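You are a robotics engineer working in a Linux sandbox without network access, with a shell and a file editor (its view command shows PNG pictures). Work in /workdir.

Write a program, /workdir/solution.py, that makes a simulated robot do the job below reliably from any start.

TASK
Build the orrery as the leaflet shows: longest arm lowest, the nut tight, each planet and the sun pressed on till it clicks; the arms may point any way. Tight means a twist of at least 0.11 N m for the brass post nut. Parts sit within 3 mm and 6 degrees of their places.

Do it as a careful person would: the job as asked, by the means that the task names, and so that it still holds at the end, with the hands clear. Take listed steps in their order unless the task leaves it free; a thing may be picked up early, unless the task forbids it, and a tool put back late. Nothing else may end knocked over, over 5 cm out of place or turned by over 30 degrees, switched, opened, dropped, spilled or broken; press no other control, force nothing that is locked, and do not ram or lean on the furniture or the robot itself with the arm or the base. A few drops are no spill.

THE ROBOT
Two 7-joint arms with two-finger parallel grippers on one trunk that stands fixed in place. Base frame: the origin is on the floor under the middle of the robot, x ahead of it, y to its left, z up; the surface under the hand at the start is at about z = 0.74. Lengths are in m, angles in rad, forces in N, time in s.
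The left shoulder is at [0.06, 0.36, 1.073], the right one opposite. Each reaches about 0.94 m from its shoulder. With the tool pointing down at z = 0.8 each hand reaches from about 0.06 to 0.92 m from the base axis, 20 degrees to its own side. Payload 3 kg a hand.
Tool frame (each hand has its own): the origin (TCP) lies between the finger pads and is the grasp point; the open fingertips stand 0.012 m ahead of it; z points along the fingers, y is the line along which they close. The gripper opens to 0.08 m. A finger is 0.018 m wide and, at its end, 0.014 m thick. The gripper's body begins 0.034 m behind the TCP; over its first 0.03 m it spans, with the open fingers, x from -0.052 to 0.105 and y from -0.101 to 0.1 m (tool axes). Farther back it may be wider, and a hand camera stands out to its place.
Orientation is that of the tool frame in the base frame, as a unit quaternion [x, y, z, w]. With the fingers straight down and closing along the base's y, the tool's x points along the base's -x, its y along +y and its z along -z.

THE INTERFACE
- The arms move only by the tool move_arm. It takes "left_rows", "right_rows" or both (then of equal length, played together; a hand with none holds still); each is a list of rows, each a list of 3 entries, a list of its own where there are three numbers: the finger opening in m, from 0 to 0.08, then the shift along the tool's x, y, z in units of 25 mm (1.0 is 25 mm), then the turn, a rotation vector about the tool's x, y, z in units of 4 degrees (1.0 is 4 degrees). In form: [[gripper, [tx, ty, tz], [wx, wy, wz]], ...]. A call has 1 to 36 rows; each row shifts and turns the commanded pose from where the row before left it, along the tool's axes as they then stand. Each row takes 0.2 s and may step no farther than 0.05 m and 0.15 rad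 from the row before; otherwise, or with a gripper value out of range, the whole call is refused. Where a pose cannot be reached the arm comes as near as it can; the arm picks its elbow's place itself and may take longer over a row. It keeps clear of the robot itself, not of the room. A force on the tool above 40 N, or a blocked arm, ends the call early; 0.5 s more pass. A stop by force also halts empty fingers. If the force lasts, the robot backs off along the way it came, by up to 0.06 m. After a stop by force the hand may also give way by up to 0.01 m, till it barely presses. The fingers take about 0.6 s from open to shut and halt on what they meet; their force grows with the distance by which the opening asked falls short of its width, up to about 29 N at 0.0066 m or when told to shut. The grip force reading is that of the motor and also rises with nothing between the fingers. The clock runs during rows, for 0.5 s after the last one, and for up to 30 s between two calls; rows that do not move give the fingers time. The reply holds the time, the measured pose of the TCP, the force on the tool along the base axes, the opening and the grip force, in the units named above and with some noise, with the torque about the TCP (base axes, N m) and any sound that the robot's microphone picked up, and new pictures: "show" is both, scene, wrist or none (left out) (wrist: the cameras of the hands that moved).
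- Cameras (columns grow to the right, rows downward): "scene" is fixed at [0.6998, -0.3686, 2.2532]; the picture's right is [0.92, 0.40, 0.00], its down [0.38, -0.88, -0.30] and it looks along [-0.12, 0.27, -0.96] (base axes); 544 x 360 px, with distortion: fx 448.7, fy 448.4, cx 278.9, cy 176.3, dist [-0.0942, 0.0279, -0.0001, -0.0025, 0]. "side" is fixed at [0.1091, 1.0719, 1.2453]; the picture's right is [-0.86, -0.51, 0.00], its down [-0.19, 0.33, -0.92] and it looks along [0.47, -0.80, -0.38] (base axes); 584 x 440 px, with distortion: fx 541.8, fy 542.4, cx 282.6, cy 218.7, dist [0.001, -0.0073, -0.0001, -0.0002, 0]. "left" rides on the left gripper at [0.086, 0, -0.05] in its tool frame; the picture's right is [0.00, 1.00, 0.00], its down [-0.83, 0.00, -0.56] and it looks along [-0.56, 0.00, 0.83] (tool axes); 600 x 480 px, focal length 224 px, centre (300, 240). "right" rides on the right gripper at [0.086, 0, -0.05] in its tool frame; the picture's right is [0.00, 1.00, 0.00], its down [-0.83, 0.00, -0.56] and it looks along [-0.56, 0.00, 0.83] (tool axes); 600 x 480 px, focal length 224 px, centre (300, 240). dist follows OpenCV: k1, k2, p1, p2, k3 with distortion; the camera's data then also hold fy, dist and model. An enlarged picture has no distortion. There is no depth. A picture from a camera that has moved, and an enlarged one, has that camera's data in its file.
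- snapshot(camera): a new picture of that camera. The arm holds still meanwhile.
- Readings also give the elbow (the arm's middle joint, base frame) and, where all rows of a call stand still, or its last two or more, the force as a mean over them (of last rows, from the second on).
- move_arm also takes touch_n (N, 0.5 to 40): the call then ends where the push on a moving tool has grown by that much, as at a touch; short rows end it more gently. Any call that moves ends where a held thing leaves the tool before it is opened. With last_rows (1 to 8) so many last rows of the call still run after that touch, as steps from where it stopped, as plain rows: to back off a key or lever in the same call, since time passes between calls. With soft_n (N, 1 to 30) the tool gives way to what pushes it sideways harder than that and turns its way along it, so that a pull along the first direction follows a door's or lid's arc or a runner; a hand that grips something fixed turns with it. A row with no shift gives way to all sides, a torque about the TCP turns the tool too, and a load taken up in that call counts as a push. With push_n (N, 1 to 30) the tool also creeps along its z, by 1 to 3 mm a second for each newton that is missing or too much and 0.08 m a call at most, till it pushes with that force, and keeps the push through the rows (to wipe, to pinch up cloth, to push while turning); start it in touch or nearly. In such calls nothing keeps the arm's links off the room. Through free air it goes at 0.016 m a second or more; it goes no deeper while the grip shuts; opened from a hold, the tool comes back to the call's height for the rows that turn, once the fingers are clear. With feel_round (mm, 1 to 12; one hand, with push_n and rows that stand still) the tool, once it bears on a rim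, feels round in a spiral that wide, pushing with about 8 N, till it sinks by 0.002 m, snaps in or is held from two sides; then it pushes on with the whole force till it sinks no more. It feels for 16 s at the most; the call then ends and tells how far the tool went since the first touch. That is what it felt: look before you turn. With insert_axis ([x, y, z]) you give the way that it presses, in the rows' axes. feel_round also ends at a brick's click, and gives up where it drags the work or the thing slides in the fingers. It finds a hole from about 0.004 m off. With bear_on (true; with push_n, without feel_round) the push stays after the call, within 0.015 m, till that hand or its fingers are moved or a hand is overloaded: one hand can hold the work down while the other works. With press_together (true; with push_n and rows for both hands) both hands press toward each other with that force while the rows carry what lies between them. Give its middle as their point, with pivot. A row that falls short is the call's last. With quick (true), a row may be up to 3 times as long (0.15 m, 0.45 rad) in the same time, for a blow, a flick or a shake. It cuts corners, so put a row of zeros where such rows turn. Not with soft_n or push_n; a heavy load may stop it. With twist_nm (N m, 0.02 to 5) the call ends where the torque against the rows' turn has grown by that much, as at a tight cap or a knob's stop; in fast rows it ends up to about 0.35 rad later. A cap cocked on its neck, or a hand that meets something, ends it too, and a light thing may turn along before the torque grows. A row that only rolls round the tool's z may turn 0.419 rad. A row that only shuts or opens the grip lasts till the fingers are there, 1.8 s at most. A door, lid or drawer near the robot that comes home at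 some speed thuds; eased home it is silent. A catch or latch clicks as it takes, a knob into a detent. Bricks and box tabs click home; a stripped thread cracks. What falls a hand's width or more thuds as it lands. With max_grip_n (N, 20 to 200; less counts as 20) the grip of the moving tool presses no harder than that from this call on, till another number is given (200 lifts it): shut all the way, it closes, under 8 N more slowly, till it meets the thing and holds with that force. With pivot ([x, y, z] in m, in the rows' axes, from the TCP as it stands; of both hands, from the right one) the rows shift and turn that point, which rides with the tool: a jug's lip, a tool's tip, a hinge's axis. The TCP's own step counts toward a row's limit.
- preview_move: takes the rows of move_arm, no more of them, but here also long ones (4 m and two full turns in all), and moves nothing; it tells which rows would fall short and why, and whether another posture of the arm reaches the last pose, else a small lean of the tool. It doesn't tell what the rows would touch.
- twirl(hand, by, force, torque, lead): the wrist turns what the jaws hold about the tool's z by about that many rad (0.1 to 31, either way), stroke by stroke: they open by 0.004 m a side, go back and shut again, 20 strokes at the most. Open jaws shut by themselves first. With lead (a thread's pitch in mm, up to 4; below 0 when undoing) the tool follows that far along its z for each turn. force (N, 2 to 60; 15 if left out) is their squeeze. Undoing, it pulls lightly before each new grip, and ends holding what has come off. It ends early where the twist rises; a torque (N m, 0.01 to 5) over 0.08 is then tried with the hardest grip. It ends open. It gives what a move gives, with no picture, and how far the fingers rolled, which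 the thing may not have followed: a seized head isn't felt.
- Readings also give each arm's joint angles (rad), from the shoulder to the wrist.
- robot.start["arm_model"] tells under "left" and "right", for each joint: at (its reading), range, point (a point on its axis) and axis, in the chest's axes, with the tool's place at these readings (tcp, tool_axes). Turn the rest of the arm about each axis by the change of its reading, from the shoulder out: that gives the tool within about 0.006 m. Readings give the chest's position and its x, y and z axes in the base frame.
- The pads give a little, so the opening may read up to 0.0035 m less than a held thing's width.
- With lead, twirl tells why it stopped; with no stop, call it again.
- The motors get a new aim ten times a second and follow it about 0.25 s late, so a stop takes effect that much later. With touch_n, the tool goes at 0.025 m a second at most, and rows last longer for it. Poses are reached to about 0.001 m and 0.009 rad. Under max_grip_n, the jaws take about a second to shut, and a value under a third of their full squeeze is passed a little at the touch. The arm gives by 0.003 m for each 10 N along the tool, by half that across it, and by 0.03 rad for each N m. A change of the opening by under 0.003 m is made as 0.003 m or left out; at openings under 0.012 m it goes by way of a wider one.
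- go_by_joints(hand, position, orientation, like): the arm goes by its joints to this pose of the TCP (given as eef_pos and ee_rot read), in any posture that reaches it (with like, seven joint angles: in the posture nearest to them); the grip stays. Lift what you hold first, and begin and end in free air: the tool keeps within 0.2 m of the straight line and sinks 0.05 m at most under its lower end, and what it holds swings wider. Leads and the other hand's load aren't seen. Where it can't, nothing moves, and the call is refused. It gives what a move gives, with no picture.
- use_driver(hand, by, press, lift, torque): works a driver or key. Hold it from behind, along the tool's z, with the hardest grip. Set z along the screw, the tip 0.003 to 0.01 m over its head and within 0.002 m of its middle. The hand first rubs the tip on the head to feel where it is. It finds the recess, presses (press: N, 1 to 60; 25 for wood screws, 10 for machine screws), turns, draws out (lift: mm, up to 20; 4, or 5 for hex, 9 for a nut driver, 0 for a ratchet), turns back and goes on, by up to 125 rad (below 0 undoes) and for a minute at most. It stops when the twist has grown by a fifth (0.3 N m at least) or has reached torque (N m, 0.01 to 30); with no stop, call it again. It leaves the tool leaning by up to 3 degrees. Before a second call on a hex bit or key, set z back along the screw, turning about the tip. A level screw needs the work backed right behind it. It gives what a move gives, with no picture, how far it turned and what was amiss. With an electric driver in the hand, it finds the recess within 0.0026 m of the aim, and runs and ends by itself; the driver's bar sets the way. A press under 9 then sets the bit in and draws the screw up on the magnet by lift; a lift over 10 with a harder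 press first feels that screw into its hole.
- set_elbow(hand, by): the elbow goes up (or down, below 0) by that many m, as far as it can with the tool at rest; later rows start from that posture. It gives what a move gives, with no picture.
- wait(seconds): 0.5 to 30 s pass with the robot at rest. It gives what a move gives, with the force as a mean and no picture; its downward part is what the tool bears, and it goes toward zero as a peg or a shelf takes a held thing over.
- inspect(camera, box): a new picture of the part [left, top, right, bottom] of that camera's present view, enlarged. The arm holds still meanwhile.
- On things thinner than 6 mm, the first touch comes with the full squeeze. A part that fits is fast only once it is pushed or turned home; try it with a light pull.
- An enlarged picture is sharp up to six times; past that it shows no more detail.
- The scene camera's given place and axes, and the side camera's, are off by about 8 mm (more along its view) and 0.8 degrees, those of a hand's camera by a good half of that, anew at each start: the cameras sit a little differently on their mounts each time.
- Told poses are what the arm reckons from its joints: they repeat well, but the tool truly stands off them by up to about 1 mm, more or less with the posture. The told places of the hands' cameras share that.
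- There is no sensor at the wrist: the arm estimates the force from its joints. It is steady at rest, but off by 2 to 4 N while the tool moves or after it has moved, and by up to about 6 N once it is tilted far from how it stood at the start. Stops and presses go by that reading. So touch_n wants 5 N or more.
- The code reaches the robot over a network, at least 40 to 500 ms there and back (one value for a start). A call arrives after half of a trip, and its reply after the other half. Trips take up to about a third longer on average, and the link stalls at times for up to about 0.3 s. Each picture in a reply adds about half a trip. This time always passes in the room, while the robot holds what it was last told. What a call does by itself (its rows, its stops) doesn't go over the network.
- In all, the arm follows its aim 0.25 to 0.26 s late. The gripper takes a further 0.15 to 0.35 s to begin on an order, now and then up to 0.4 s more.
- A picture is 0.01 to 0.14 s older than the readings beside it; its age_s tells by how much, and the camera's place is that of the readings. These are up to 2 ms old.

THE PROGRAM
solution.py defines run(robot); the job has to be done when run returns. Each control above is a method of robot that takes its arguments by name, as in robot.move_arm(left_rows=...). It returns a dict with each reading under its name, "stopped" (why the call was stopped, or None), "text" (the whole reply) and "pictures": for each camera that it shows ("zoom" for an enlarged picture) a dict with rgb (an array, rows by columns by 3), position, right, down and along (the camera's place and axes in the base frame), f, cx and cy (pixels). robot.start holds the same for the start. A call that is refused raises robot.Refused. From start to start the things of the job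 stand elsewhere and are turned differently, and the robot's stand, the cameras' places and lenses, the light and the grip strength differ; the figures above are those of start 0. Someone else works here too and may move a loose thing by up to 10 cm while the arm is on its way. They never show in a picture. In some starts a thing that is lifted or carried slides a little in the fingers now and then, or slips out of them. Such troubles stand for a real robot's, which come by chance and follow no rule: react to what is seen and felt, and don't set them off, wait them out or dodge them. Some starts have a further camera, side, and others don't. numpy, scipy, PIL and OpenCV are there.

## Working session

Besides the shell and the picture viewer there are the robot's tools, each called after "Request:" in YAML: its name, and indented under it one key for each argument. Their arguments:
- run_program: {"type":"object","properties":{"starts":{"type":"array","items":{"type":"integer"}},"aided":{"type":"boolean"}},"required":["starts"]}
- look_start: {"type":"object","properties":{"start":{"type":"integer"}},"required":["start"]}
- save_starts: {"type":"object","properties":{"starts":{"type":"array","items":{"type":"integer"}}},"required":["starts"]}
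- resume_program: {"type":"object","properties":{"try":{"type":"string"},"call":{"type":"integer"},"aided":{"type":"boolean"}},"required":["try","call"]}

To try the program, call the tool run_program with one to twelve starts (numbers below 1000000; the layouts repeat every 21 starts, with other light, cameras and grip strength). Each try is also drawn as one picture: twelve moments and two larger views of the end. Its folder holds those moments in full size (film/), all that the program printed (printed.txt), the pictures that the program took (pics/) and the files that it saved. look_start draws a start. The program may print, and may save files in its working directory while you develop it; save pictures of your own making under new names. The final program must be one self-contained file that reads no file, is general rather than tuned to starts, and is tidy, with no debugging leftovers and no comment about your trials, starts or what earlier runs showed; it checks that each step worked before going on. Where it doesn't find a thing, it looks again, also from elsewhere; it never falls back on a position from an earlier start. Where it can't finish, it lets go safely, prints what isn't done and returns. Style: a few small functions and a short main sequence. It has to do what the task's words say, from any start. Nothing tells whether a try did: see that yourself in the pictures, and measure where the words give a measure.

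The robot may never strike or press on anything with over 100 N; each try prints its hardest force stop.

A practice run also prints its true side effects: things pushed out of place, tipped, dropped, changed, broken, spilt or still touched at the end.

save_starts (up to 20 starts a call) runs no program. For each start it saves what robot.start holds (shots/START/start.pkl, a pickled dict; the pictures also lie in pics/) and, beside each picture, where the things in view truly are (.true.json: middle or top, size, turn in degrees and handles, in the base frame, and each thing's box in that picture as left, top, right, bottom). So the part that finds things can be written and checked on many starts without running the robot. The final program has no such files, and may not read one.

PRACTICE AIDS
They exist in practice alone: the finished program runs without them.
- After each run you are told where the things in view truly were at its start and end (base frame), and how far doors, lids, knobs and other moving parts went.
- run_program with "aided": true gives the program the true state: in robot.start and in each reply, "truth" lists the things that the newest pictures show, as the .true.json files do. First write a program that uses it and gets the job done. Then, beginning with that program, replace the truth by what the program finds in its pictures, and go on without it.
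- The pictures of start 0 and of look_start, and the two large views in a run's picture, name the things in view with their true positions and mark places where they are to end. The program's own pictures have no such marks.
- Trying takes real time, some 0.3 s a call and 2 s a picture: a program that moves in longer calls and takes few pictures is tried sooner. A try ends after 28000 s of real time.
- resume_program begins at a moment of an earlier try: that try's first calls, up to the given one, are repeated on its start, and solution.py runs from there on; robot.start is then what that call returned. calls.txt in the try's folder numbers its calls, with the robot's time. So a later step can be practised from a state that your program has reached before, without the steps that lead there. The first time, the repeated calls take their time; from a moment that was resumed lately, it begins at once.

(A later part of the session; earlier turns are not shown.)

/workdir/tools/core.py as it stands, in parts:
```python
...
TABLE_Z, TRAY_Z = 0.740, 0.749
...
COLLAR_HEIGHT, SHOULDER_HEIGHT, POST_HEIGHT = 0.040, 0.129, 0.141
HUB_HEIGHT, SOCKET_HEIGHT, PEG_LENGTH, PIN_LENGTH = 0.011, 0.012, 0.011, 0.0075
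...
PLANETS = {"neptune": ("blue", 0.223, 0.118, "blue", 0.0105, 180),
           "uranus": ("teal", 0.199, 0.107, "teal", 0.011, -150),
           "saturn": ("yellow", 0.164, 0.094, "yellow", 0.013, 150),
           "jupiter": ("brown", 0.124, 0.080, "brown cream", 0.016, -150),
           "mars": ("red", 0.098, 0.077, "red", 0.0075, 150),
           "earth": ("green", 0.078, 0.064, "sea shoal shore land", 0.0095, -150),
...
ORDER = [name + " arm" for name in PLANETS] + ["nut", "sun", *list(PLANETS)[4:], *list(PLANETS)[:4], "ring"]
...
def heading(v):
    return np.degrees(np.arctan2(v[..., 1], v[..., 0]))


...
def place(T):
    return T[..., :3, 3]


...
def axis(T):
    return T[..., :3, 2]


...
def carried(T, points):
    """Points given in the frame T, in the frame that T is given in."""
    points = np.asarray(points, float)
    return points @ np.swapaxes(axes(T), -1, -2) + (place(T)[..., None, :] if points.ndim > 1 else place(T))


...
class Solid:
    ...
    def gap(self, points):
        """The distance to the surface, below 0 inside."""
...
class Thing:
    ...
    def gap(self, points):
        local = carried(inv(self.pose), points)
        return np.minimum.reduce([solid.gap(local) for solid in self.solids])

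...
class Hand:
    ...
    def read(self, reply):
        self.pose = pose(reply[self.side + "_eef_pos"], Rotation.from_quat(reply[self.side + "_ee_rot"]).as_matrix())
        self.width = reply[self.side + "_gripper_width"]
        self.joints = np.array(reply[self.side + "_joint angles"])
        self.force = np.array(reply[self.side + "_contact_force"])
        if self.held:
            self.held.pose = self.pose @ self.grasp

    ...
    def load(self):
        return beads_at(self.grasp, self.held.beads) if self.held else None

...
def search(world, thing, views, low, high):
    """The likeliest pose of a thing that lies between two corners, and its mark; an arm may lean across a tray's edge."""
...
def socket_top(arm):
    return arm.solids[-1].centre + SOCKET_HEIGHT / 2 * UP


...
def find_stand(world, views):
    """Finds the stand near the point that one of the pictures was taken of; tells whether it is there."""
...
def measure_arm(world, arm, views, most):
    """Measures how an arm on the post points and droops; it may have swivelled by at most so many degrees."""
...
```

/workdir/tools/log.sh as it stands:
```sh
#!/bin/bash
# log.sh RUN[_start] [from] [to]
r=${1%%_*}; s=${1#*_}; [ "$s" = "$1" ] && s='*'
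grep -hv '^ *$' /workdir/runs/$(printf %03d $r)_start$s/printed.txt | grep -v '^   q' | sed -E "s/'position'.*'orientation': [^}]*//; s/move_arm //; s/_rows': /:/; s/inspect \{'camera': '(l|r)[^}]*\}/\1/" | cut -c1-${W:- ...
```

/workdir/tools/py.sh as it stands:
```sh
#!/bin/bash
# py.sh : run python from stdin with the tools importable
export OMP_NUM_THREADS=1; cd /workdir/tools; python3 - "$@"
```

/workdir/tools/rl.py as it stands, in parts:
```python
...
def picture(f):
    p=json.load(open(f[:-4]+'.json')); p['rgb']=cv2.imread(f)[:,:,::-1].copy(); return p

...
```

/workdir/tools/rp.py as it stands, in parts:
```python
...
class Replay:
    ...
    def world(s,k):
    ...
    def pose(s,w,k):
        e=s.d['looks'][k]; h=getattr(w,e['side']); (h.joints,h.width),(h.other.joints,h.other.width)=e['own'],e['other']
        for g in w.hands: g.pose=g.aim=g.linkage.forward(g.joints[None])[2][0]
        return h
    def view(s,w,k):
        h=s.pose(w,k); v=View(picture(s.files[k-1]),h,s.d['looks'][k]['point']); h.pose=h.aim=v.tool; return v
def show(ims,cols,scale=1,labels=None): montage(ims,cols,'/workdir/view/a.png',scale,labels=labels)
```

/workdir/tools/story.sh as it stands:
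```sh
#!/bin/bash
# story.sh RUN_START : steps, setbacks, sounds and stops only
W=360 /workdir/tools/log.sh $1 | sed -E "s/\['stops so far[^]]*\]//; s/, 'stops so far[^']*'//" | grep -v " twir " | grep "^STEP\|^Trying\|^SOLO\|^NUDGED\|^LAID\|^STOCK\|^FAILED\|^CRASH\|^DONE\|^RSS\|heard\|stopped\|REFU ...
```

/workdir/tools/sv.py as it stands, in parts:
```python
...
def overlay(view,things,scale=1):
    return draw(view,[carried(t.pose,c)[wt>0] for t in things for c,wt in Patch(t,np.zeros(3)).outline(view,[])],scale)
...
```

```bash
cd /workdir; for s in 61 62 70 63 55 65; do echo "== $s"; tools/story.sh 64_$s | sed -E 's/\|([a-z]+( arm)?) [0-9]+ (\|)/\3/g; s/\|([a-z]+( arm)?) [0-9]+ (\|)/\3/g' | cut -c1-1500; done; cat tools/span.sh
```

```text
== 61
STOCK missing [] |neptune arm 77 LAID |saturn arm 219 LAID |venus arm 447 |nut 549 LAID |venus 853 |mercury 925 LAID SOLO |neptune 1019 3x !neptune did not click. LAID |uranus 1331 !uranus cannot be lined up. |ring 1589 DONE at call 1638 RSS 386 CPU 554 
== 62
STOCK missing [] |neptune arm 82 2x LAID |mars arm 380 |nut 573 LAID |venus 890 |mercury 972 LAID |neptune 1071 LAID |jupiter 1324 LAID |ring 1424 DONE at call 1463 RSS 397 CPU 517 
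== 70
STOCK missing [] |neptune arm 84 2x LAID |uranus arm 197 LAID |saturn arm 280 LAID |venus arm 509 |nut 616 LAID @669L stopped @679L stopped @703L stopped !nut does not slide on. !nut cannot be lined up. @794L stopped @808L stopped |earth 1007 !earth did not click. LAID |mercury 1266 LAID |jupiter 1596 3x LAID |ring 1730 !saturn is not where it was. DONE at call 1845 RSS 397 CPU 680 
== 63
STOCK missing [] |neptune arm 77 LAID |mars arm 362 |nut 576 |venus 872 @889R stopped |mercury 950 LAID |jupiter 1266 |ring 1340 DONE at call 1386 RSS 386 CPU 492 
== 55
STOCK missing [] |neptune arm 82 LAID |mars arm 330 |mercury arm 484 !mercury arm does not slide on. |earth 837 @852L thud !earth has left fingers. |mercury 1029 LAID |neptune 1147 LAID |saturn 1317 LAID |jupiter 1430 !jupiter did not click. |ring 1543 DONE at call 1587 RSS 386 CPU 621 
== 65
STOCK missing [] |neptune arm 82 !neptune arm cannot be lined up. |uranus arm 192 @209R stopped !uranus arm has left fingers. |saturn arm 266 LAID |venus arm 526 |mars 769 |mercury 1025 LAID |neptune 1134 @1153L stopped !neptune has left fingers. |jupiter 1400 !jupiter did not click. LAID |ring 1544 !right hand finds no clear way to [0.419 0.255 0.937]. !right hand finds no clear way to [0.421 0.252 0.94 ]. !right hand finds no clear way to [0.419 0.255 0.937]. LAID 4x NUDGED ring !no hand can pick up ring. 4x NUDGED ring !no hand can pick up ring. NUDGED ring !right hand finds no clear way to [0.416 0.254 0.944]. !right hand finds no clear way to [0.419 0.257 0.944]. DONE at call 1788 RSS 390 CPU 948 
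#!/bin/bash
# span.sh RUN from to : compact log between two call numbers (with pic numbers)
W=260 /workdir/tools/log.sh $1 | awk -v a=$2 -v b=$3 '/^#[0-9]/{n=substr($1,2)+0} n>=a&&n<=b' | sed -E "s/\{.touch_n.: ([0-9]+)\}/T\1/; s/ t=[0-9]+//; s/  +/ /g; s/, /,/g; s/\b0\.([0-9]{3})[0-9]?/.\1/g; s/ go_b/ go/; s/ move / /; s/ F \[[^]]*\]//; s/REFUSED.*/REFUSED/; s/^#[0-9]+ (pic[0-9]+) (.).*/\1\2/; s/Trying again: /!/; s/ w [0-9.]+//" | cut -c1-${C:-110} | tr '\n' ';' | sed 's/ ;/;/g'; echo
```

```bash
cd /workdir; W=170 tools/log.sh 64_26 | awk '/^#[0-9]/{n=substr($1,2)+0} n>=790' | sed -E "s/ t=[0-9]+//; s/  +/ /g" | uniq | head -62 | cut -c1-150; grep -n "40 N\|above 40\|stopped" runs/064_start26/printed.txt | cut -c1-330 | tail -3
```

```text
#790 R move [0.6762, 0.078, 0.933] y111 p87 F [-1, -2, -3] w 0.0166 
#791 R move [0.675, 0.0801, 0.9241] y111 p87 F [-1, -2, -1] w 0.0166 
#792 pic194 right 
#793 pic195 left 
miss [ 0.27 -0.11 2.56] 0.4 w0.76 
#794 L move [0.6839, 0.1038, 0.8702] y61 p-88 F [-1, 2, -1] w 0.0155 
#795 L move [0.6738, 0.0859, 0.8696] y61 p-88 F [0, 2, 0] w 0.0155 
#796 L move [0.6739, 0.086, 0.8695] y61 p-88 F [0, 2, -1] w 0.0045 
#797 pic196 right 
#798 pic197 left 
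miss [-1.87 0.57 2.52] 0.1 w0.71 
#799 R move [0.6751, 0.0798, 0.9322] y111 p87 F [-1, -2, -2] w 0.0166 
#800 R move [0.674, 0.0813, 0.9234] y111 p87 F [-1, -3, 0] w 0.0166 
#801 pic198 right 
#802 pic199 left 
miss [-0.53 0.59 1.82] 0.2 w0.73 
#803 R move [0.6751, 0.08, 0.9323] y111 p87 F [-1, -2, -3] w 0.0166 
#804 R move [0.6741, 0.0827, 0.9235] y111 p87 F [-1, -3, 0] w 0.0166 
#805 pic200 right 
#806 pic201 left 
miss [ 0.67 -0.24 2.09] 0.1 w0.73 
#807 R move [0.6756, 0.0798, 0.9333] y111 p87 F [-1, -2, -2] w 0.0166 
#808 R move [0.6745, 0.082, 0.9243] y111 p87 F [0, -4, 0] w 0.0166 
#809 pic202 right 
#810 pic203 left 
miss [-0.04 -0.76 2.45] 0.6 w0.74 
#811 R move [0.6752, 0.0803, 0.9322] y111 p87 F [0, -3, -2] w 0.0166 
#812 R move [0.6742, 0.0814, 0.9236] y111 p87 F [2, -3, 0] w 0.0166 
#813 pic204 right 
#814 pic205 left 
miss [-0.28 0.49 2.3 ] 0.1 w0.73 
#815 R move [0.6751, 0.0801, 0.9328] y111 p87 F [1, -2, -2] w 0.0166 
#816 R move [0.6748, 0.0816, 0.9234] y111 p87 F [1, -3, 0] w 0.0166 
#817 pic206 right 
#818 pic207 left 
held 0.4 [-0.5 0.3 0.3]
base 0.82
miss* [-0.43 -0.07 2.21] 0.5 w0.72 [ 1.4 -0.2 2.1]
#819 R move [0.6747, 0.0816, 0.9218] y111 p87 F [1, -3, 0] w 0.0166 cpu4 
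#820 R move [0.6748, 0.0818, 0.9211] y111 p87 F [2, -3, 2] w 0.0166 
#821 R move [0.6751, 0.0818, 0.9198] y111 p87 F [1, -3, 3] w 0.0166 
#822 R move [0.6753, 0.0821, 0.9191] y111 p87 F [2, -3, 5] w 0.0166 
#823 R move [0.6752, 0.0822, 0.9183] y111 p87 F [1, -4, 7] w 0.0166 
#824 R move [0.6752, 0.0824, 0.9179] y111 p87 F [0, -4, 8] w 0.0166 
#825 R move [0.6755, 0.0824, 0.9171] y111 p87 F [-1, -4, 10] w 0.0166 
#826 R move [0.6752, 0.0822, 0.9154] y111 p87 F [0, -3, 10] w 0.0166 
#827 R move [0.6756, 0.0828, 0.915] y111 p87 F [0, -5, 12] w 0.0166 
#828 R move [0.6756, 0.0826, 0.9148] y111 p88 F [0, -4, 14] w 0.0166 
#829 R move [0.6757, 0.0827, 0.9146] y111 p88 F [0, -4, 15] w 0.0165 
#830 R move [0.6759, 0.0827, 0.9143] y111 p88 F [0, -4, 17] w 0.0165 
#831 R move [0.6763, 0.0833, 0.9138] y111 p88 F [-1, -4, 20] w 0.0165 
#832 R move [0.6764, 0.0833, 0.9137] y111 p88 F [0, -4, 22] w 0.0165 
#833 R move [0.6759, 0.0808, 0.9433] y111 p87 F [0, -3, -1] w 0.0165 
#834 L move [0.6739, 0.0861, 0.8698] y61 p-88 F [-1, 3, -1] w 0.0155 
#835 L move [0.6952, 0.1253, 0.8716] y61 p-88 F [-2, 0, 0] w 0.0155 
Trying again: the venus did not click.
Trying again: no camera gets a view of [0.619 0.077 0.84 ].
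Trying again: the right hand finds no room.
Trying again: no camera gets a view of [0.619 0.077 0.84 ].
Trying again: the right hand finds no room.
Trying again: no camera gets a view of [0.619 0.077 0.84 ].
Trying again: the right hand finds no room.
663:#555 t=1219 L twir {'by': 20, 'force': 20, 'torque': 0.2, 'lead': 1.5} [0.6172, 0.0752, 0.8972] y-160 p-0 F [0, 0, 0] w 0.0335  ['fingers rolled: 2.356', 'strokes: 3', 'stopped: the twist at the wrist rose to the torque asked for']
664:#556 t=1232 L twir {'by': 20, 'force': 20, 'torque': 0.2, 'lead': 1.5} [0.6171, 0.0754, 0.8972] y-172 p-0 F [0, 0, 1] w 0.0343  ['fingers rolled: 0.035', 'strokes: 2', 'stopped: the twist at the wrist rose to the torque asked for']
764:#642 t=1372 R move  [0.7558, -0.2142, 0.7651] y161 p-33 F [0, -2, 1] w 0.0134  ['stopped in row 1 (right hand): the force on the tool passed its limit at 40 N (the readings are from after the stop); the commanded pose is now the measured one']
```

```bash
cd /workdir; C=130 tools/span.sh 64_26 634 646; echo; C=130 tools/span.sh 64_67 1452 1474; echo; C=120 tools/span.sh 64_48 1264 1310; echo;  C=120 tools/span.sh 64_50 1196 1275
```

```text
pic160r;close mars True 0.74 [ .756 -.215 .757] 70;#635 L go [.580,.232,1.143] y-91 p16 cpu4;#636 L go [.458,.320,1.1635] y-45 p2;#637 L go [.340,0.38,1.1204] y0 p0;#638 R [.768,-.223,.900] y150 p10;#639 R go [.794,-.272,.864] y146 p-20;#640 R go [.755,-.214,.825] y161 p-33;#641 R T9 [.755,-.214,.764] y161 p-33;#642 R [.755,-.214,.765] y161 p-33 ['stopped in row 1 (right hand): the force on the tool passed its limit at 40 N (the readings a;#643 R T12 [.755,-.214,.824] y161 p-33;#644 R go [.684,-.300,.810] y162 p-33;#645 L [.340,.379,1.1203] y-0 p-0;#646 L go [.458,.263,1.0441] y31 p-44;

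pic358r;close saturn True 0.79 [ 0.75 -.082 .765] 0;#1453 R [.734,-.077,.912] y-15 p10 cpu6;#1454 R go [.734,-.061,.912] y10 p11;#1455 R go [.741,-.061,.916] y33 p23;#1456 R go [.749,-.081,.917] y50 p33;#1457 R go [.749,-.081,.827] y50 p33;#1458 R T9 [.749,-.082,.768] y50 p33;#1459 R [.749,-.082,.767] y50 p33;#1460 R T12 [.749,-.082,.827] y50 p33;#1461 R go [.664,-.358,0.81] y50 p33;#1462 L [.340,.380,1.1197] y-0 p0;#1463 L go [.378,.199,1.0057] y39 p-57;#1464 L go [.449,.096,.852] y90 p-99;pic359l;#1466 R go [.663,-.358,1.0387] y50 p33;#1467 R go [.650,-.277,1.0077] y39 p18;#1468 R go [.632,-.182,.992] y30 p18 ['heard: thud','stopped (right hand): the held thing left the tool; the commanded pose is now;!the saturn has left the fingers.;#1469 R go [.595,-.205,1.1345] y30 p20 ['heard: thud,thud'];pic360r;#1471 R go [.618,-.195,1.1371] y75 p10;#1472 R go [.636,-.189,1.1382] y120 p5;#1473 R go [.646,-.188,1.1385] y165 p10;pic361r;close saturn False 0.21 [ .632 -.183 0.99 ] 18;

pic318l;close uranus True 0.87 [.675 .395 .752] 63;#1265 L [0.66,.402,.897] y-15 p10 cpu4;#1266 L go [.674,.394,.821] y-47 p0;#1267 L T9 [.674,.394,.761] y-47 p0;#1268 L [.674,.394,.761] y-47 p-0;#1269 L T12 [.674,.395,.822] y-47 p-0;#1270 L go [.532,.489,.810] y-47 p-0;#1271 R [0.34,-0.38,1.1205] y-0 p0;#1272 R go [.403,-.200,1.0263] y-16 p-49;#1273 R go [.382,-.022,.851] y-30 p-98;pic319r;#1275 L go [.496,.338,.972] y-34 p0;#1276 L go [.451,.291,1.0229] y-28 p0 ['heard: thud','stopped (left hand): the held thing left the tool; the commanded p;!the uranus has left the fingers.;#1277 L go [.428,.328,1.1552] y-60 p20;pic320l;#1279 L go [.430,.316,1.1537] y-27 p11;#1280 L go [.433,.304,1.1534] y7 p3;#1281 L go [.439,.294,1.1552] y41 p3;#1282 L go [.445,.283,1.1596] y75 p10;pic321l;close uranus False 0.18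 [.451 .292 1.013] 62;#1284 L go [.434,.352,1.0734] y105 p-20;pic322l;#1286 L go [.495,.359,1.0886] y55 p-18;#1287 L go [.555,.371,1.0836] y4 p-12;#1288 L go [.609,.386,1.0586] y-50 p4;#1289 L go [.649,.403,1.0175] y-105 p26;#1290 L go [.673,.419,.961] y-150 p40;pic323l;#1292 R go [.403,-.202,1.0245] y-15 p-49;#1293 R go [.340,-0.38,1.1201] y-0 p0;#1294 L go [.607,.294,.929] y-144 p35;#1295 L go [.470,.234,.885] y-135 p30;pic324l;#1297 L go [.470,.234,.926] y-135 p30;#1298 L go [.430,.187,.948] y150 p-0;pic325l;close uranus True 0.86 [.425 .194 .751] 63;#1300 L [.430,.187,.948] y150 p-0 cpu34;#1301 L go [.421,.217,.937] y-154 p11;#1302 L go [.411,.233,.933] y-102 p14;#1303 L go [.403,.238,.938] y-44 p-3;#1304 L go [.403,.238,.952] y18 p-37;#1305 L go [.413,.237,.975] y60 p-58;#1306 L go [.413,.237,.824] y60 p-58;#1307 L T9 [.413,.236,.764] y60 p-58;#1308 L T9 [.424,.196,.765] y60 p-58;#1309 L [.412,.237,.765] y60 p-58;#1310 L [.412,.237,.824] y60 p-58;NUDGED uranus;

#1196 L [.731,.372,.761] y95 p-0;#1197 L T12 [.730,.371,.822] y95 p-0;#1198 L go [.731,.372,1.0508] y95 p-0 cpu3;#1199 L go [.532,-.121,0.83] y15 p2;#1200 L T9 [.531,-.121,.770] y15 p2;#1201 L [.531,-.121,.770] y15 p2;#1202 L [.530,-.122,.815] y15 p2;LAID;#1203 L go [.539,.179,1.0633] y8 p1;#1204 L go [.339,.380,1.1207] y0 p0;#1205 R go [.475,-.307,1.0388] y-7 p13;#1206 R go [.488,-.120,.902] y-0 p20;pic328r;#1208 R go [.515,-.136,.903] y31 p11;#1209 R go [.529,-.145,.903] y65 p0;#1210 R go [.535,-.143,.904] y99 p0;#1211 R go [.536,-.129,.907] y135 p10;pic329r;close uranus True 0.84 [ .531 -.122 0.76 ] 64;#1213 R [.536,-.129,.907] y135 p10 cpu5;#1214 R go [.537,-.127,.877] y85 p5;#1215 R go [.535,-.124,.850] y32 p-16;#1216 R go [.531,-.121,.824] y-15 p-33;#1217 R T9 [.530,-.122,.764] y-15 p-33;#1218 R [.530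,-.122,.764] y-15 p-33;#1219 R T12 [.530,-.121,.824] y-15 p-33;#1220 R go [.578,-.236,.809] y-15 p-33;#1221 L [.340,.379,1.1201] y-0 p0;#1222 L go [.384,.234,1.045] y-68 p-47;#1223 L go [.311,-.008,.945] y-135 p-92;#1224 L go [.311,-.008,.855] y-135 p-92;pic330l;#1226 R go [.544,-.159,.842] y20 p-25 ['stopped (right hand): the held thing left the tool; the commanded pose is now th;!the uranus has left the fingers.;#1227 L go [.311,-.007,.946] y-135 p-92;#1228 L go [.383,.236,1.0472] y-68 p-47;#1229 L go [.339,.380,1.1198] y0 p0;#1230 R go [.506,-.177,0.98] y30 p20;pic331r;#1232 R go [.527,-.165,.977] y80 p9;#1233 R go [.542,-.159,.979] y130 p4;#1234 R go [.552,-.158,.984] y-180 p10;pic332r;close uranus False 0.12 [ .544 -.158 .838] 58;#1236 R go [.526,-.136,1.0284] y157 p-4;#1237 R go [.498,-.113,1.073] y135 p-21;pic333r;#1239 R go [.644,-.208,1.0281] y130 p7;#1240 R go [.726,-.338,.961] y135 p40;pic334r;#1242 R go [.809,-.168,.891] y90 p30;pic335r;#1244 R go [.805,-.162,.890] y53 p13;#1245 R go [.805,-.142,.904] y17 p12;#1246 R go [.802,-.102,.928] y-15 p24;pic336r;close uranus True 0.86 [ .819 -.099 .751] 63;#1248 R [.802,-.101,.928] y-15 p24 cpu16;#1249 R go [.780,-.098,.929] y-48 p-1;#1250 R go [.771,-.097,.947] y-88 p-33;#1251 R go [.776,-.110,.975] y-120 p-58;#1252 R go [.775,-.110,.825] y-120 p-58;#1253 R T9 [.776,-.110,.764] y-120 p-58;#1254 R T9 [.809,-.103,.769] y-120 p-58 ["stopped in row 13 (right hand): the force on the tool changed by as much as wa;#1255 R [.775,-.109,.764] y-120 p-58;#1256 R [.775,-.109,.823] y-120 p-58;NUDGED uranus;#1257 R go [.761,-.135,.821] y-81 p-29;#1258 R go [.768,-.143,.847] y-29 p9;#1259 R go [.768,-.113,.885] y15 p30;pic337r;#1261 R go [.806,-.154,.871] y35 p20;#1262 R go [.823,-.168,.867] y60 p18;#1263 R go [.829,-.161,.884] y90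 p30;pic338r;close uranus True 0.84 [ .821 -.097 .751] 56;!no hand gets at the uranus.;#1265 R go [.819,-.139,.892] y90 p20 cpu15;pic339r;#1267 R go [.809,-.132,.900] y53 p10;#1268 R go [.798,-.116,.915] y18 p11;#1269 R go [.781,-.090,.932] y-15 p20;#1270 R go [.781,-.091,.891] y-15 p20;pic340r;close uranus True 0.84 [ .821 -.097 .752] 63;!no hand gets at the uranus.;#1272 R go [.782,-.091,.918] y-15 p34 cpu15;pic341r;#1274 R go [.805,-.126,.909] y5 p22;#1275 R go [.814,-.146,.898] y31 p10;
```

```bash
cd /workdir; C=100 tools/span.sh 64_87 1152 1200; echo; grep "^dial" runs/064_start87/printed.txt | tail -22 | uniq
```

```text
#1152 L go [.444,.254,1.1005] y-51 p15 cpu4;#1153 L go [.340,.380,1.1202] y-0 p-0;#1154 R [.686,-.243,.904] y150 p10;#1155 R go [.685,-.242,.884] y101 p10;#1156 R go [.684,-.241,.864] y51 p1;#1157 R go [.681,-.240,.845] y0 p-13;#1158 R go [.679,-.240,.824] y-48 p-22;#1159 R T9 [.679,-.240,.764] y-48 p-22;#1160 R [.679,-.240,.765] y-48 p-22;#1161 R T12 [.679,-.239,.824] y-48 p-22;#1162 R go [.584,-.300,.810] y-48 p-22;#1163 L [.340,.379,1.1201] y0 p-0;#1164 L go [.350,.285,.985] y-81 p-58;#1165 L go [.277,.062,.873] y179 p-99;#1166 L go [.277,.062,.833] y179 p-99;pic288l;#1168 R go [.539,-.146,.878] y-5 p-15;#1169 R go [.445,-.022,.941] y46 p9;#1170 R go [.318,.061,.999] y97 p34;#1171 R go [.318,.061,.909] y97 p35;pic289r;pic290l;held 0.1 [-0.3 0.9 0.1];base 0.32;miss* [-12.76 11.62 20.25] 2.6 w0.44 [0.6 2. 1.1];#1174 R [.317,.076,.899] y98 p37 cpu3;#1175 R [.317,.076,.890] y98 p37;pic291r;pic292l;miss [ 0.16 -0.16 2.82] 0.8 w0.40;#1178 L [.303,.082,.837] y175 p-98;#1179 L [.323,.080,.840] y175 p-98;#1180 L [.323,.080,.840] y175 p-98;#1181 R [.317,.077,.909] y98 p37;#1182 L [.323,.080,.840] y175 p-98;#1183 L [.279,.083,.833] y175 p-98;!the fingers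 did not get the neptune arm.;#1184 R go [.500,-.041,.990] y102 p42;#1185 R go [.583,-.300,1.0602] y98 p37;#1186 R go [.584,-.300,.969] y98 p37;#1187 L go [.244,.022,.993] y175 p-98;#1188 L go [.336,.067,.970] y-143 p-70;#1189 L go [.430,.059,.976] y-144 p-21;#1190 L go [.605,.076,1.0656] y-150 p10;pic293l;dial [.554 .047] [-151,-150,157,-148,158,-151,3,157];#1192 L [.605,.076,1.0655] y-150 p10 cpu3;!the left hand finds no clear way to [ 0.32 -.096 .842].;#1193 L go [.608,.062,1.0652] y-165 p10;pic294l;dial [.554 .048 ] [-151,-150,157,-148,158,-151,3,157];#1195 L [.608,.062,1.0653] y-165 p10 cpu4;!the left hand finds no clear way to [ .319 -.095 .841].;#1196 L go [.608,.062,1.0653] y-165 p10;pic295l;dial [.554 .048 ] [-151,-150,157,-148,158,-151,3,157];#1198 L go [.546,.202,1.136] y-110 p5 cpu2;#1199 L go [.446,.311,1.1537] y-55 p-0;#1200 L go [.339,.380,1.1204] y0 p-0;

dial [0.5543 0.0487] [-180, -150, 149, -143, 149, -150, -1, 150]
dial [0.5541 0.0481] [-180, -150, 149, -143, 149, -151, 0, 150]
dial [0.5542 0.0478] [180, -151, 150, -144, 150, -150, -1, 152]
dial [0.5552 0.0476] [-180, -150, 151, -144, 151, -149, 1, 152]
dial [0.5552 0.0479] [179, -151, 151, -146, 153, -151, 5, 153]
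dial [0.5555 0.0477] [180, -151, 157, -150, 157, -151, 3, 154]
dial [0.5553 0.0481] [180, -151, 157, -149, 157, -151, 4, 155]
dial [0.5555 0.0483] [178, -151, 157, -149, 157, -151, 3, 155]
dial [0.5541 0.0479] [-151, -150, 157, -148, 158, -151, 3, 157]
dial [0.5542 0.048 ] [-151, -150, 157, -148, 158, -151, 3, 157]
dial [0.5546 0.0488] [157, -151, 157, -148, 157, -151, 2, 155]
dial [0.5541 0.0484] [163, -150, 157, -148, 157, -151, 2, 157]
dial [0.5541 0.0482] [165, -150, 157, -148, 157, -151, 3, 156]
dial [0.5544 0.0485] [157, -151, 157, -148, 157, -151, 2, 155]
dial [0.5538 0.0483] [164, -150, 158, -148, 157, -151, 2, 157]
dial [0.5554 0.0479] [-180, -151, 156, -148, 157, -151, 3, 155]
dial [0.5314 0.0465] [180, -154, 153, -151, 154, -154, 0, 153]
dial [0.5305 0.0466] [163, -157, 150, -152, 154, -151, -5, 153]
dial [0.5296 0.0493] [159, -153, 154, -146, 160, -142, -2, 155]
dial [0.5308 0.0488] [173, -154, 154, -147, 160, -142, -1, 157]
dial [0.5302 0.0499] [174, -151, 157, -145, 158, -143, -9, 157]
```

```bash
cd /workdir; tools/py.sh <<'E'
from rp import *
import inspect,sv
print(inspect.getsource(sv)[:2500])
R=Replay('64_87')
show([cv2.resize(picture(R.files[k-1])['rgb'],(500,400)) for k in (288,289,290,291,292,293)],3,labels=['288','289','290','291','292','293'])
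E
```

```text
from rl import *
class Stub:
    def __init__(s,start): s.start=start
def load(n,run=38,name='survey.pkl'):
    d=pickle.load(open(rundir(f'{run}_{n}')+'/'+name,'rb')); w=World(Stub(d['start'])); V=[]
    for h in w.hands: h.mount,h.cast=d['mount'][h.side],d['cast'][h.side]
    for e in d['views']:
        h=w.left if e['side']=='left' else w.right
        (h.joints,h.width),(h.other.joints,h.other.width)=e['own'],e['other']; V.append(View(e['picture'],h,e['point'])); V[-1].tag=e['tag']; V[-1].point=e['point']
    w.corner=d['corner']; w.room=make_room(*w.corner[:2]); w.truth=d['truth']; w.V=V; w.d=d
    w.S=[v for v in V[2:] if v.tag=='stock' and abs(v.point[2]-TABLE_Z)<1e-6]
    return w
def ortho(w,views=None,z=0.745,res=0.002):
    X,Y=np.meshgrid(w.corner[0]+np.arange(.66,-.06,-res),w.corner[1]+np.arange(1.5,-0.04,-res),indexing='ij'); P=np.dstack([X,Y,X*0+z])
    out=np.zeros(X.shape+(3,),np.uint8); best=np.full(X.shape,9.)
    for v in views or w.S:
        u=v.pixel(P); d=np.where(v.inside(u),norm(P-v.eye,axis=-1),9); m=d<best; out[m]=sample(v.rgb,u)[m]; best=np.minimum(best,d)
    out[int(.66/res),::5]=out[::5,int(1.5/res)]=(255,0,255)
    return out
def overlay(view,things,scale=1):
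    return draw(view,[carried(t.pose,c)[wt>0] for t in things for c,wt in Patch(t,np.zeros(3)).outline(view,[])],scale)
def crop(view,thing,px=260,about=None,span=None,things=()):
    p=carried(thing.pose,thing.bounds.centre if about is None else about); u=view.pixel(p); half=max(24,(span/2 if span else 1.2*norm(thing.bounds.half))*view.f/((p-view.eye)@view.axes[:,2])); k=px/2/half
    M=np.array([[k,0,px/2-k*u[0]],[0,k,px/2-k*u[1]]]); im=cv2.warpAffine(view.rgb,M,(px,px),flags=cv2.INTER_CUBIC)
    for t in (thing,*things):
      for c,wt in Patch(t,np.zeros(3)).outline(view,[]):
        for q in view.pixel(carried(t.pose,c))[wt>0]: cv2.circle(im,tuple(np.round((q*k+M[:,2])*16).astype(int)),10,(255,0,255),-1,cv2.LINE_AA,4)
    return im
def error(w,part):
    """Distance between the truth's middle and that of the found pose, and the tilts."""
    key=part.name.split()[0]+(' arm' if part.kind=='arm' else ' ball' if part.kind=='planet' else '')
    t=[t for n,t in w.truth.items() if n.endswith(key)]
    if not t: return None
    return 1000*norm(carried(part.pose,part.bounds.centre)-t[0]['centre']), angle(axis(part.pose),UP)-t[0]['tilt']
```

View /workdir/view/a.png

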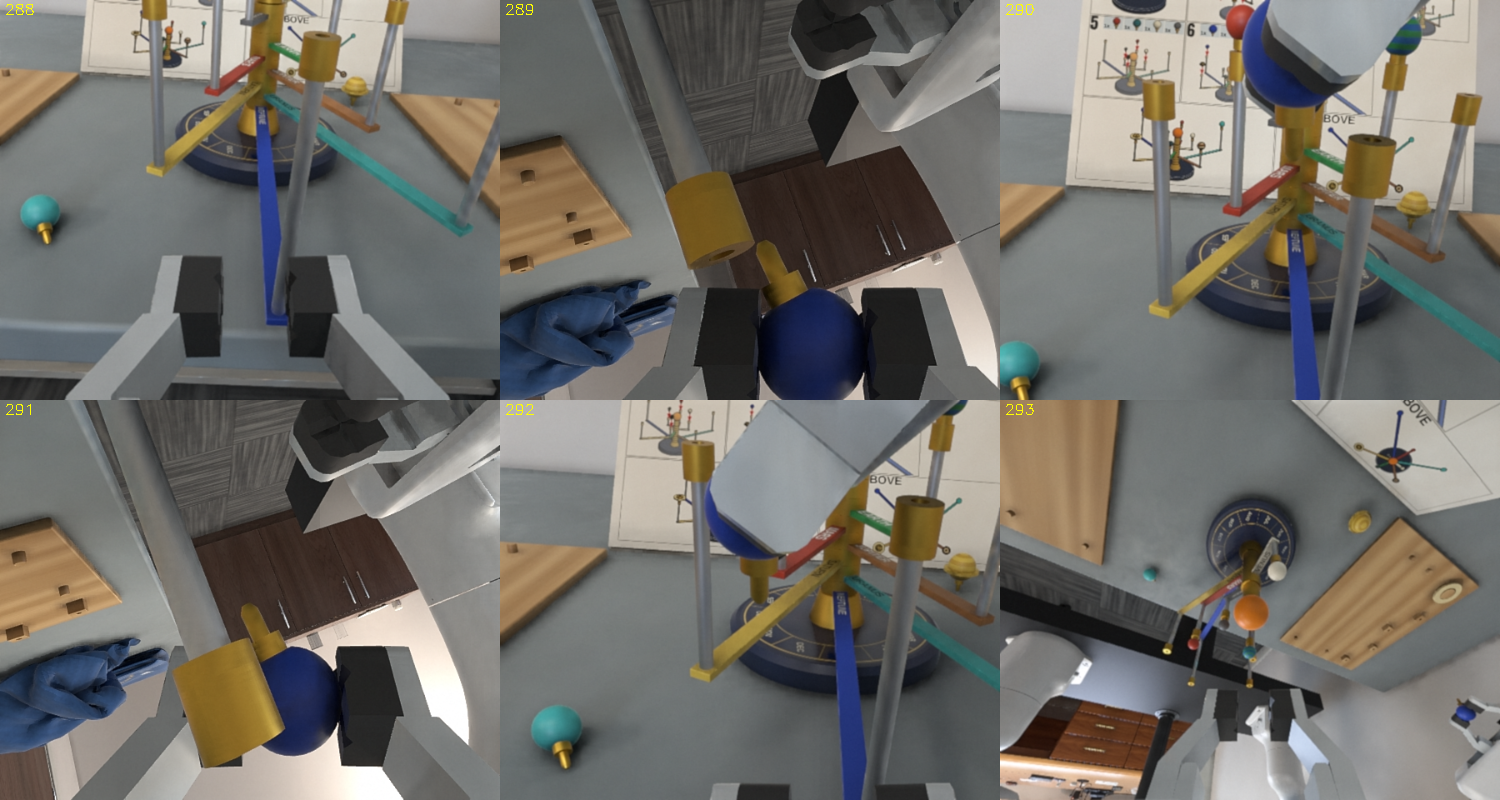

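```bash
cd /workdir; tools/py.sh <<'E'
from rp import *
import glob,re
b=[];m=[]
for f in glob.glob('/workdir/runs/0[56][46]_*/printed.txt'):
    if '054' in f: continue
    t=open(f).read(); s=f.split('/')[3]
    b+=[(float(x),s) for x in re.findall(r'^base ([0-9.]+)',t,re.M)]; m+=[(float(x),s) for x in re.findall(r'^miss.* w([0-9.]+)',t,re.M)]
print('base',np.histogram([x for x,s in b if '87' not in s],np.arange(0,1.01,.1))[0],[(x,s[1:3]+s[9:]) for x,s in sorted(b) if x<.55 and '87' not in s])
print('w',np.histogram([x for x,s in m if '87' not in s],np.arange(0,1.01,.1))[0],[(x,s[1:3]+s[9:]) for x,s in sorted(m) if x<.52 and '87' not in s])
R=Replay('64_87'); w=R.world(288); v=R.view(w,288); arm=w.parts['neptune arm']
print(heading(arm.pose[:3,0]),carried(arm.pose,socket_top(arm))); a=overlay(v,[arm])
measure_arm(w,arm,[v],12); print(heading(arm.pose[:3,0]),carried(arm.pose,socket_top(arm))); b=overlay(v,[arm])
w=R.world(293); v=R.view(w,293); arm=w.parts['neptune arm']; c=overlay(v,[arm]); print(heading(arm.pose[:3,0]))
find_stand(w,[v]); measure_arm(w,arm,[v],180); d=overlay(v,[arm])
show([a,b,c,d],2)
E
```

```text
base [  1   0   1   1  13 157 274  86  67 126] [(0.07, '5617'), (0.27, '6470'), (0.39, '6465'), (0.4, '6464'), (0.41, '5615'), (0.41, '5616'), (0.42, '5614'), (0.44, '6470'), (0.45, '5611'), (0.45, '5611'), (0.46, '5616'), (0.47, '5611'), (0.47, '5620'), (0.47, '6455'), (0.48, '5642'), (0.49, '6465'), (0.5, '5615'), (0.5, '6455'), (0.5, '6462'), (0.5, '6470'), (0.51, '5614'), (0.51, '5620'), (0.51, '5620'), (0.51, '6467'), (0.52, '5611'), (0.52, '5642'), (0.52, '6455'), (0.52, '6455'), (0.52, '6455'), (0.52, '6462'), (0.52, '6464'), (0.53, '5610'), (0.53, '5620'), (0.53, '5620'), (0.53, '5642'), (0.53, '6455'), (0.53, '6455'), (0.53, '6461'), (0.53, '6464'),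 (0.53, '6467'), (0.53, '6467'), (0.54, '5610'), (0.54, '5614'), (0.54, '5620'), (0.54, '5642'), (0.54, '6426'), (0.54, '6455'), (0.54, '6463'), (0.54, '6467')]
w [   0    0    0    1    3   16  198 1225  771   10] [(0.39, '5614'), (0.41, '6465'), (0.43, '6465'), (0.47, '6465')]
177.8171570082002 [0.3187 0.0646 0.8635]
172.9634915984766 [0.3197 0.0815 0.8636]
172.90812367775973
```

View /workdir/view/a.png

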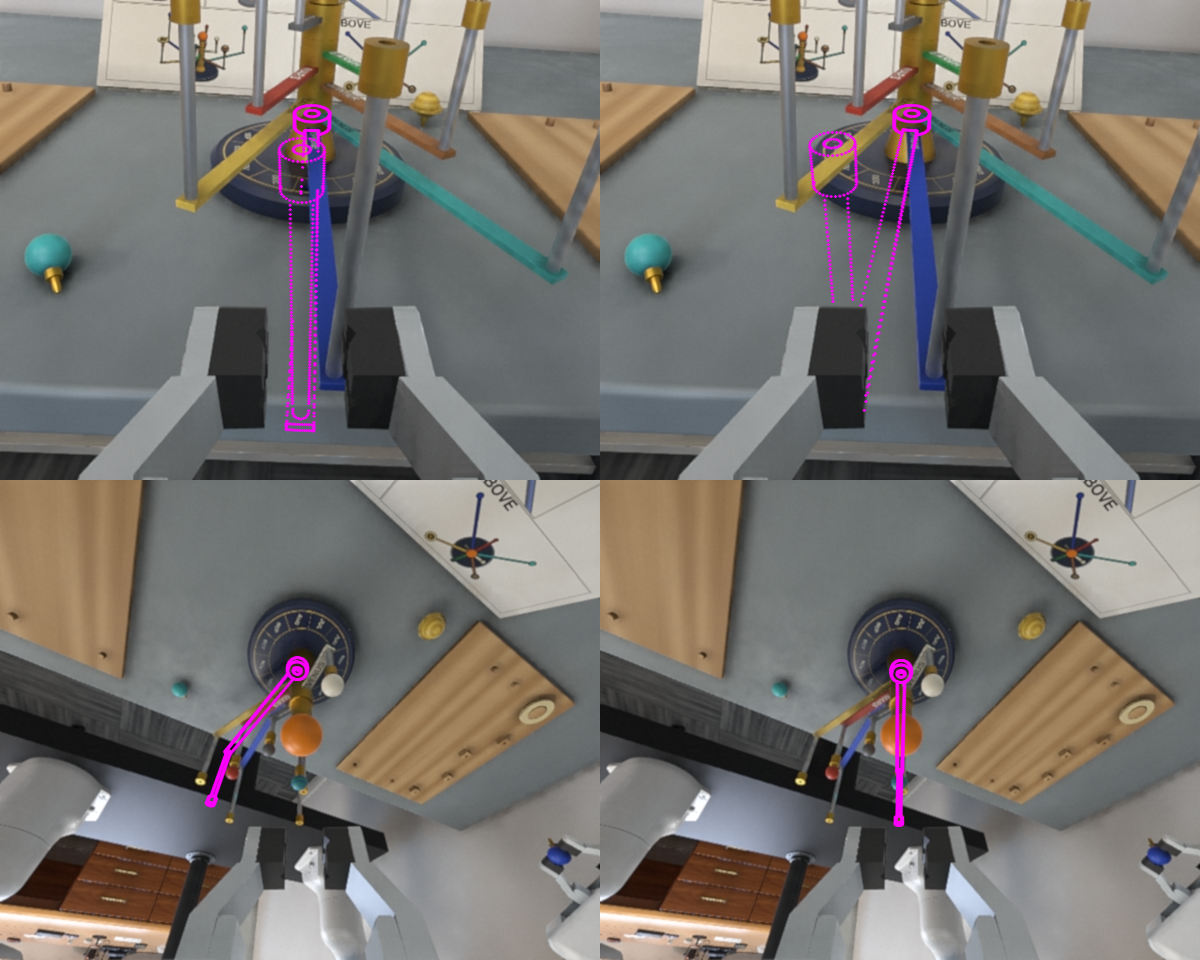

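```bash
cd /workdir; tools/py.sh <<'E'
from rp import *
import glob,re
for f in sorted(glob.glob('/workdir/runs/056_*/log.pkl')+glob.glob('/workdir/runs/064_*/log.pkl')):
    d=pickle.load(open(f,'rb')); L=d['looks']; s=f.split('/')[3]
    mx={}
    for k in sorted(L):
        for n,(T,fit) in L[k]['state']['parts'].items():
            if fit and n.endswith('arm'):
                dr=np.degrees(np.arcsin(-T[2,0])); ro=np.degrees(np.arcsin(T[2,1])); a=mx.setdefault(n[:3],[9,-9,0]); a[0]=min(a[0],dr); a[1]=max(a[1],dr); a[2]=max(a[2],abs(ro))
    t=open(f.replace('log.pkl','printed.txt')).read(); H=[eval(x) for x in re.findall(r'^dial \[.*?\] (\[.*\])',t,re.M)]
    J=[(i,j,a[j],b[j]) for i,(a,b) in enumerate(zip(H,H[1:])) for j in range(len(a)) if abs((a[j]-b[j]+180)%360-180)>9]
    print(s[1:3]+s[9:],' '.join(f'{n}:{a[0]:.0f}..{a[1]:.0f}r{a[2]:.0f}' for n,a in mx.items() if a[0]<-0.5 or a[1]>5.5 or a[2]>3.5),'J',[(j,a,b) for i,j,a,b in J][:7])
E
```

```text
5610 ven:-3..3r1 J []
5611 ven:-3..2r1 J []
5614 ven:-3..3r2 J []
5615 nep:-1..3r4 jup:2..4r4 ven:-3..2r2 J []
5616 ven:-3..2r1 J [(7, 149, 159)]
5617 ven:-3..2r1 J []
5618 ven:-3..3r2 J []
5620  J []
5642 ven:-4..2r3 J []
5645 ven:-3..2r1 J []
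5649  J []
6426 ven:-4..2r1 J []
6448 ven:-3..2r1 J []
6450 ven:-3..2r2 J []
6455 ven:-3..3r1 J []
6461 nep:2..3r4 ear:2..4r4 ven:-4..2r2 J []
6462 mar:1..4r7 ven:-3..3r1 J []
6463 sat:2..6r3 ven:-3..2r2 J []
6464  J []
6465 ven:-3..3r2 J []
6467 ven:-3..2r3 J []
6470 nep:2..7r2 sat:1..4r4 ven:-3..2r1 J []
6487 nep:1..21r5 ven:-3..2r1 J [(0, 178, -151), (0, -151, 157), (0, 164, -180), (0, 180, 163), (0, 159, 173)]
```

```bash
cd /workdir; tools/py.sh <<'E'
from rp import *
import glob,re
A={};B={}
for f in sorted(glob.glob('/workdir/runs/056_*/log.pkl')+glob.glob('/workdir/runs/064_*/log.pkl')):
    if '87' in f: continue
    d=pickle.load(open(f,'rb')); L=d['looks']; ks=sorted(L)
    seen=set()
    for k in ks[1:]:
        for side,name,g in L[k]['held']:
            if name in PLANETS and L[k-1]['held'] and L[k-2]['held'] and L[k-3]['held'] and L[k-4]['held'] and name not in seen and L[k-4]['held'][0][1]==name:
                seen.add(name); T=L[k]['state']['parts'][name+' arm'][0]; A.setdefault(name,[]).append([*np.degrees(axis(T)[:2]),1000*(T[2,3]-TABLE_Z-COLLAR_HEIGHT-HUB_HEIGHT*list(PLANETS).index(name))])
    for c,st in d['states'].items():
        n=next((n for n in ORDER[::-1] if st['parts'][n][1]),None)
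        if n and n.endswith('arm'): B.setdefault(n,[]).append(np.degrees(axis(st['parts'][n][0])[:2]))
for n,a in A.items(): print(n,len(a),np.median(a,0).round(1),np.std(a,0).round(1),'| just mounted',np.median(B[n+' arm'],0).round(1),np.std(B[n+' arm'],0).round(1))
E
```

```text
mars 20 [-2.9  0.2  2.4] [0.2 0.6 0.5] | just mounted [-2.5 -0. ] [0.1 0.5]
earth 19 [-2.6 -0.2  0.7] [0.2 0.4 0.4] | just mounted [-2.4 -0.9] [0.3 0.3]
venus 19 [-2.7  0.1  1.6] [0.2 0.5 0.9] | just mounted [2.1 0.1] [0.2 0.6]
mercury 18 [-2.7 -0.3  2.1] [0.4 0.5 0.6] | just mounted [-2.5 -0.2] [0.2 0.4]
neptune 18 [-2.3 -0.4  0.6] [0.4 0.4 1.6] | just mounted [-2.4 -0.2] [0.2 0.5]
uranus 16 [-2.8 -0.5  0.9] [0.2 0.4 1. ] | just mounted [-2.6 -0.6] [0.1 0.3]
saturn 15 [-3.   0.2  2.2] [0.2 0.8 0.8] | just mounted [-2.7  0.1] [0.2 0.5]
jupiter 15 [-2.7 -0.4  0.7] [0.2 0.4 0.5] | just mounted [-2.5 -0.7] [0.3 0.4]
```

```bash
cd /workdir; tools/py.sh <<'E'
from rp import *
import glob,re
for f in sorted(glob.glob('/workdir/runs/05[56]_*/log.pkl')+glob.glob('/workdir/runs/064_*/log.pkl')):
    t=open(f.replace('log.pkl','printed.txt')).read(); s=f.split('/')[3]; d=pickle.load(open(f,'rb'))
    if not d['states']: continue
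    st=d['states'][min(d['states'])]
    for m in re.finditer(r'(#\d+ [^\n]*)\n(?:[^#\n][^\n]*\n)*?Trying again: the (.*?) has left the fingers',t):
        p=re.search(r'\[([-0-9., ]+)\]',m.group(1)); n=m.group(2); c=re.search(r'close %s True \S+ \[(.*?)\]'%n,t[m.end():])
        a=np.array(eval(p.group(0))); b=np.array(c.group(1).split(),float) if c else None
        if b is None: print(s[1:3]+s[9:],n,a.round(2),'LOST'); continue
        r=b-place(st['parts']['stand'][0]); print(s[1:3]+s[9:],n,'z%.2f'%a[2],'rolled %.2f'%norm((b-a)[:2]),'r%.2f h%.0f'%(norm(r[:2]),heading(r)),'front%.2f'%(b[0]-st['corner'][0]))
R=Replay('64_50'); R2=Replay('64_48'); R3=Replay('64_64')
show([cv2.resize(picture(r.files[k-1])['rgb'],(500,400)) for r,k in ((R,334),(R,336),(R,361),(R2,322),(R2,351),(R3,234))],3)
E
```

```text
550 earth arm [0.32 0.03 1.  ] LOST
5512 neptune arm [0.6  0.34 0.92] LOST
5512 neptune [ 0.7  -0.28  0.82] LOST
5513 saturn [0.47 0.25 0.85] LOST
5524 mars arm [0.44 0.48 0.9 ] LOST
5525 mars [ 0.63 -0.22  0.77] LOST
5525 mars [ 0.63 -0.22  0.8 ] LOST
5615 jupiter arm z0.94 rolled 0.12 r0.21 h-68 front0.27
5615 mercury arm z0.87 rolled 0.03 r0.38 h-89 front0.19
5618 mars z0.82 rolled 0.02 r0.29 h-95 front0.18
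5618 earth z1.12 rolled 0.27 r0.27 h-113 front0.10
5618 jupiter z0.94 rolled 0.35 r0.28 h-55 front0.36
6448 uranus z1.02 rolled 0.10 r0.11 h138 front0.13
6450 uranus z0.84 rolled 0.28 r0.37 h-36 front0.48
6455 earth z0.97 rolled 0.11 r0.16 h-77 front0.27
6465 uranus arm z0.88 rolled 0.20 r0.25 h-113 front0.07
6465 neptune z0.96 rolled 0.62 r0.35 h-64 front0.33
6467 earth arm z0.90 rolled 0.07 r0.20 h-84 front0.19
6467 venus z0.86 rolled 0.21 r0.35 h-53 front0.38
6467 saturn [ 0.63 -0.18  0.99] LOST
6487 jupiter arm z0.96 rolled 0.11 r0.14 h-77 front0.24
6487 venus arm z0.90 rolled 0.04 r0.33 h65 front0.35
6487 neptune z0.93 rolled 0.20 r0.21 h59 front0.32
```

View /workdir/view/a.png

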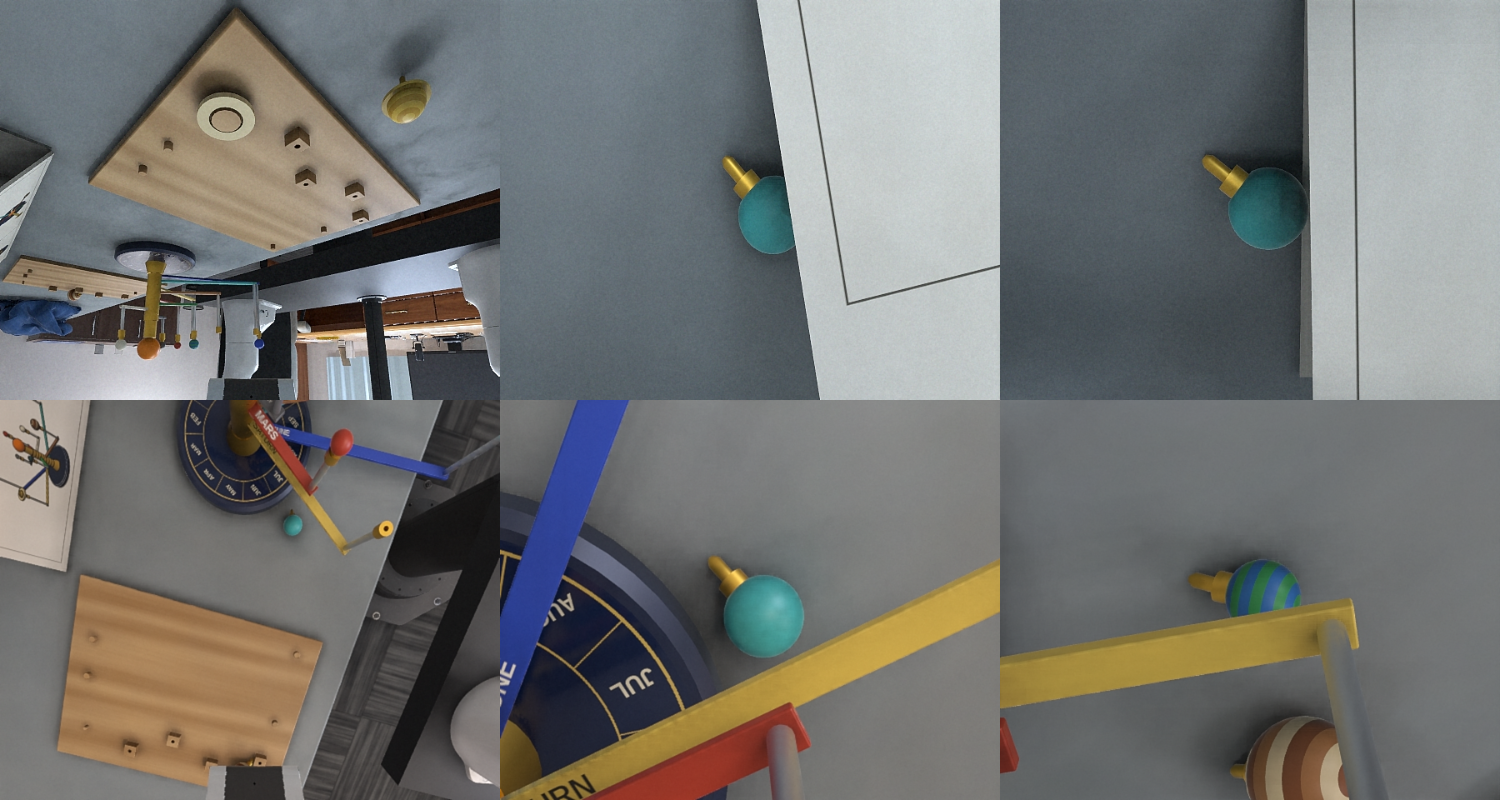

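```bash
cd /workdir; tools/py.sh <<'E'
from rp import *
R=Replay('64_50'); w=R.world(361); p=w.parts['uranus']; L=w.props[2]
print('leaflet',place(L.pose),heading(L.pose[:3,0]),'ball in leaflet frame',carried(inv(L.pose),place(p.pose)),'gap',L.gap(place(p.pose)[None]))
ims=[]
for k in (334,335,337,338):
    v=R.view(w,k); ims.append(overlay(v,[L,p]))
show(ims,2)
E
ls start0/pics; ls shots/*/pics | grep -c side.png
```

```text
leaflet [0.7369 0.1197 0.74  ] 3.0000000000000004 ball in leaflet frame [ 0.0758 -0.2109  0.0111] gap [0.0143]
000_left.json
000_left.png
000_right.json
000_right.png
000_scene.json
000_scene.png
000_side.json
000_side.png
21
```

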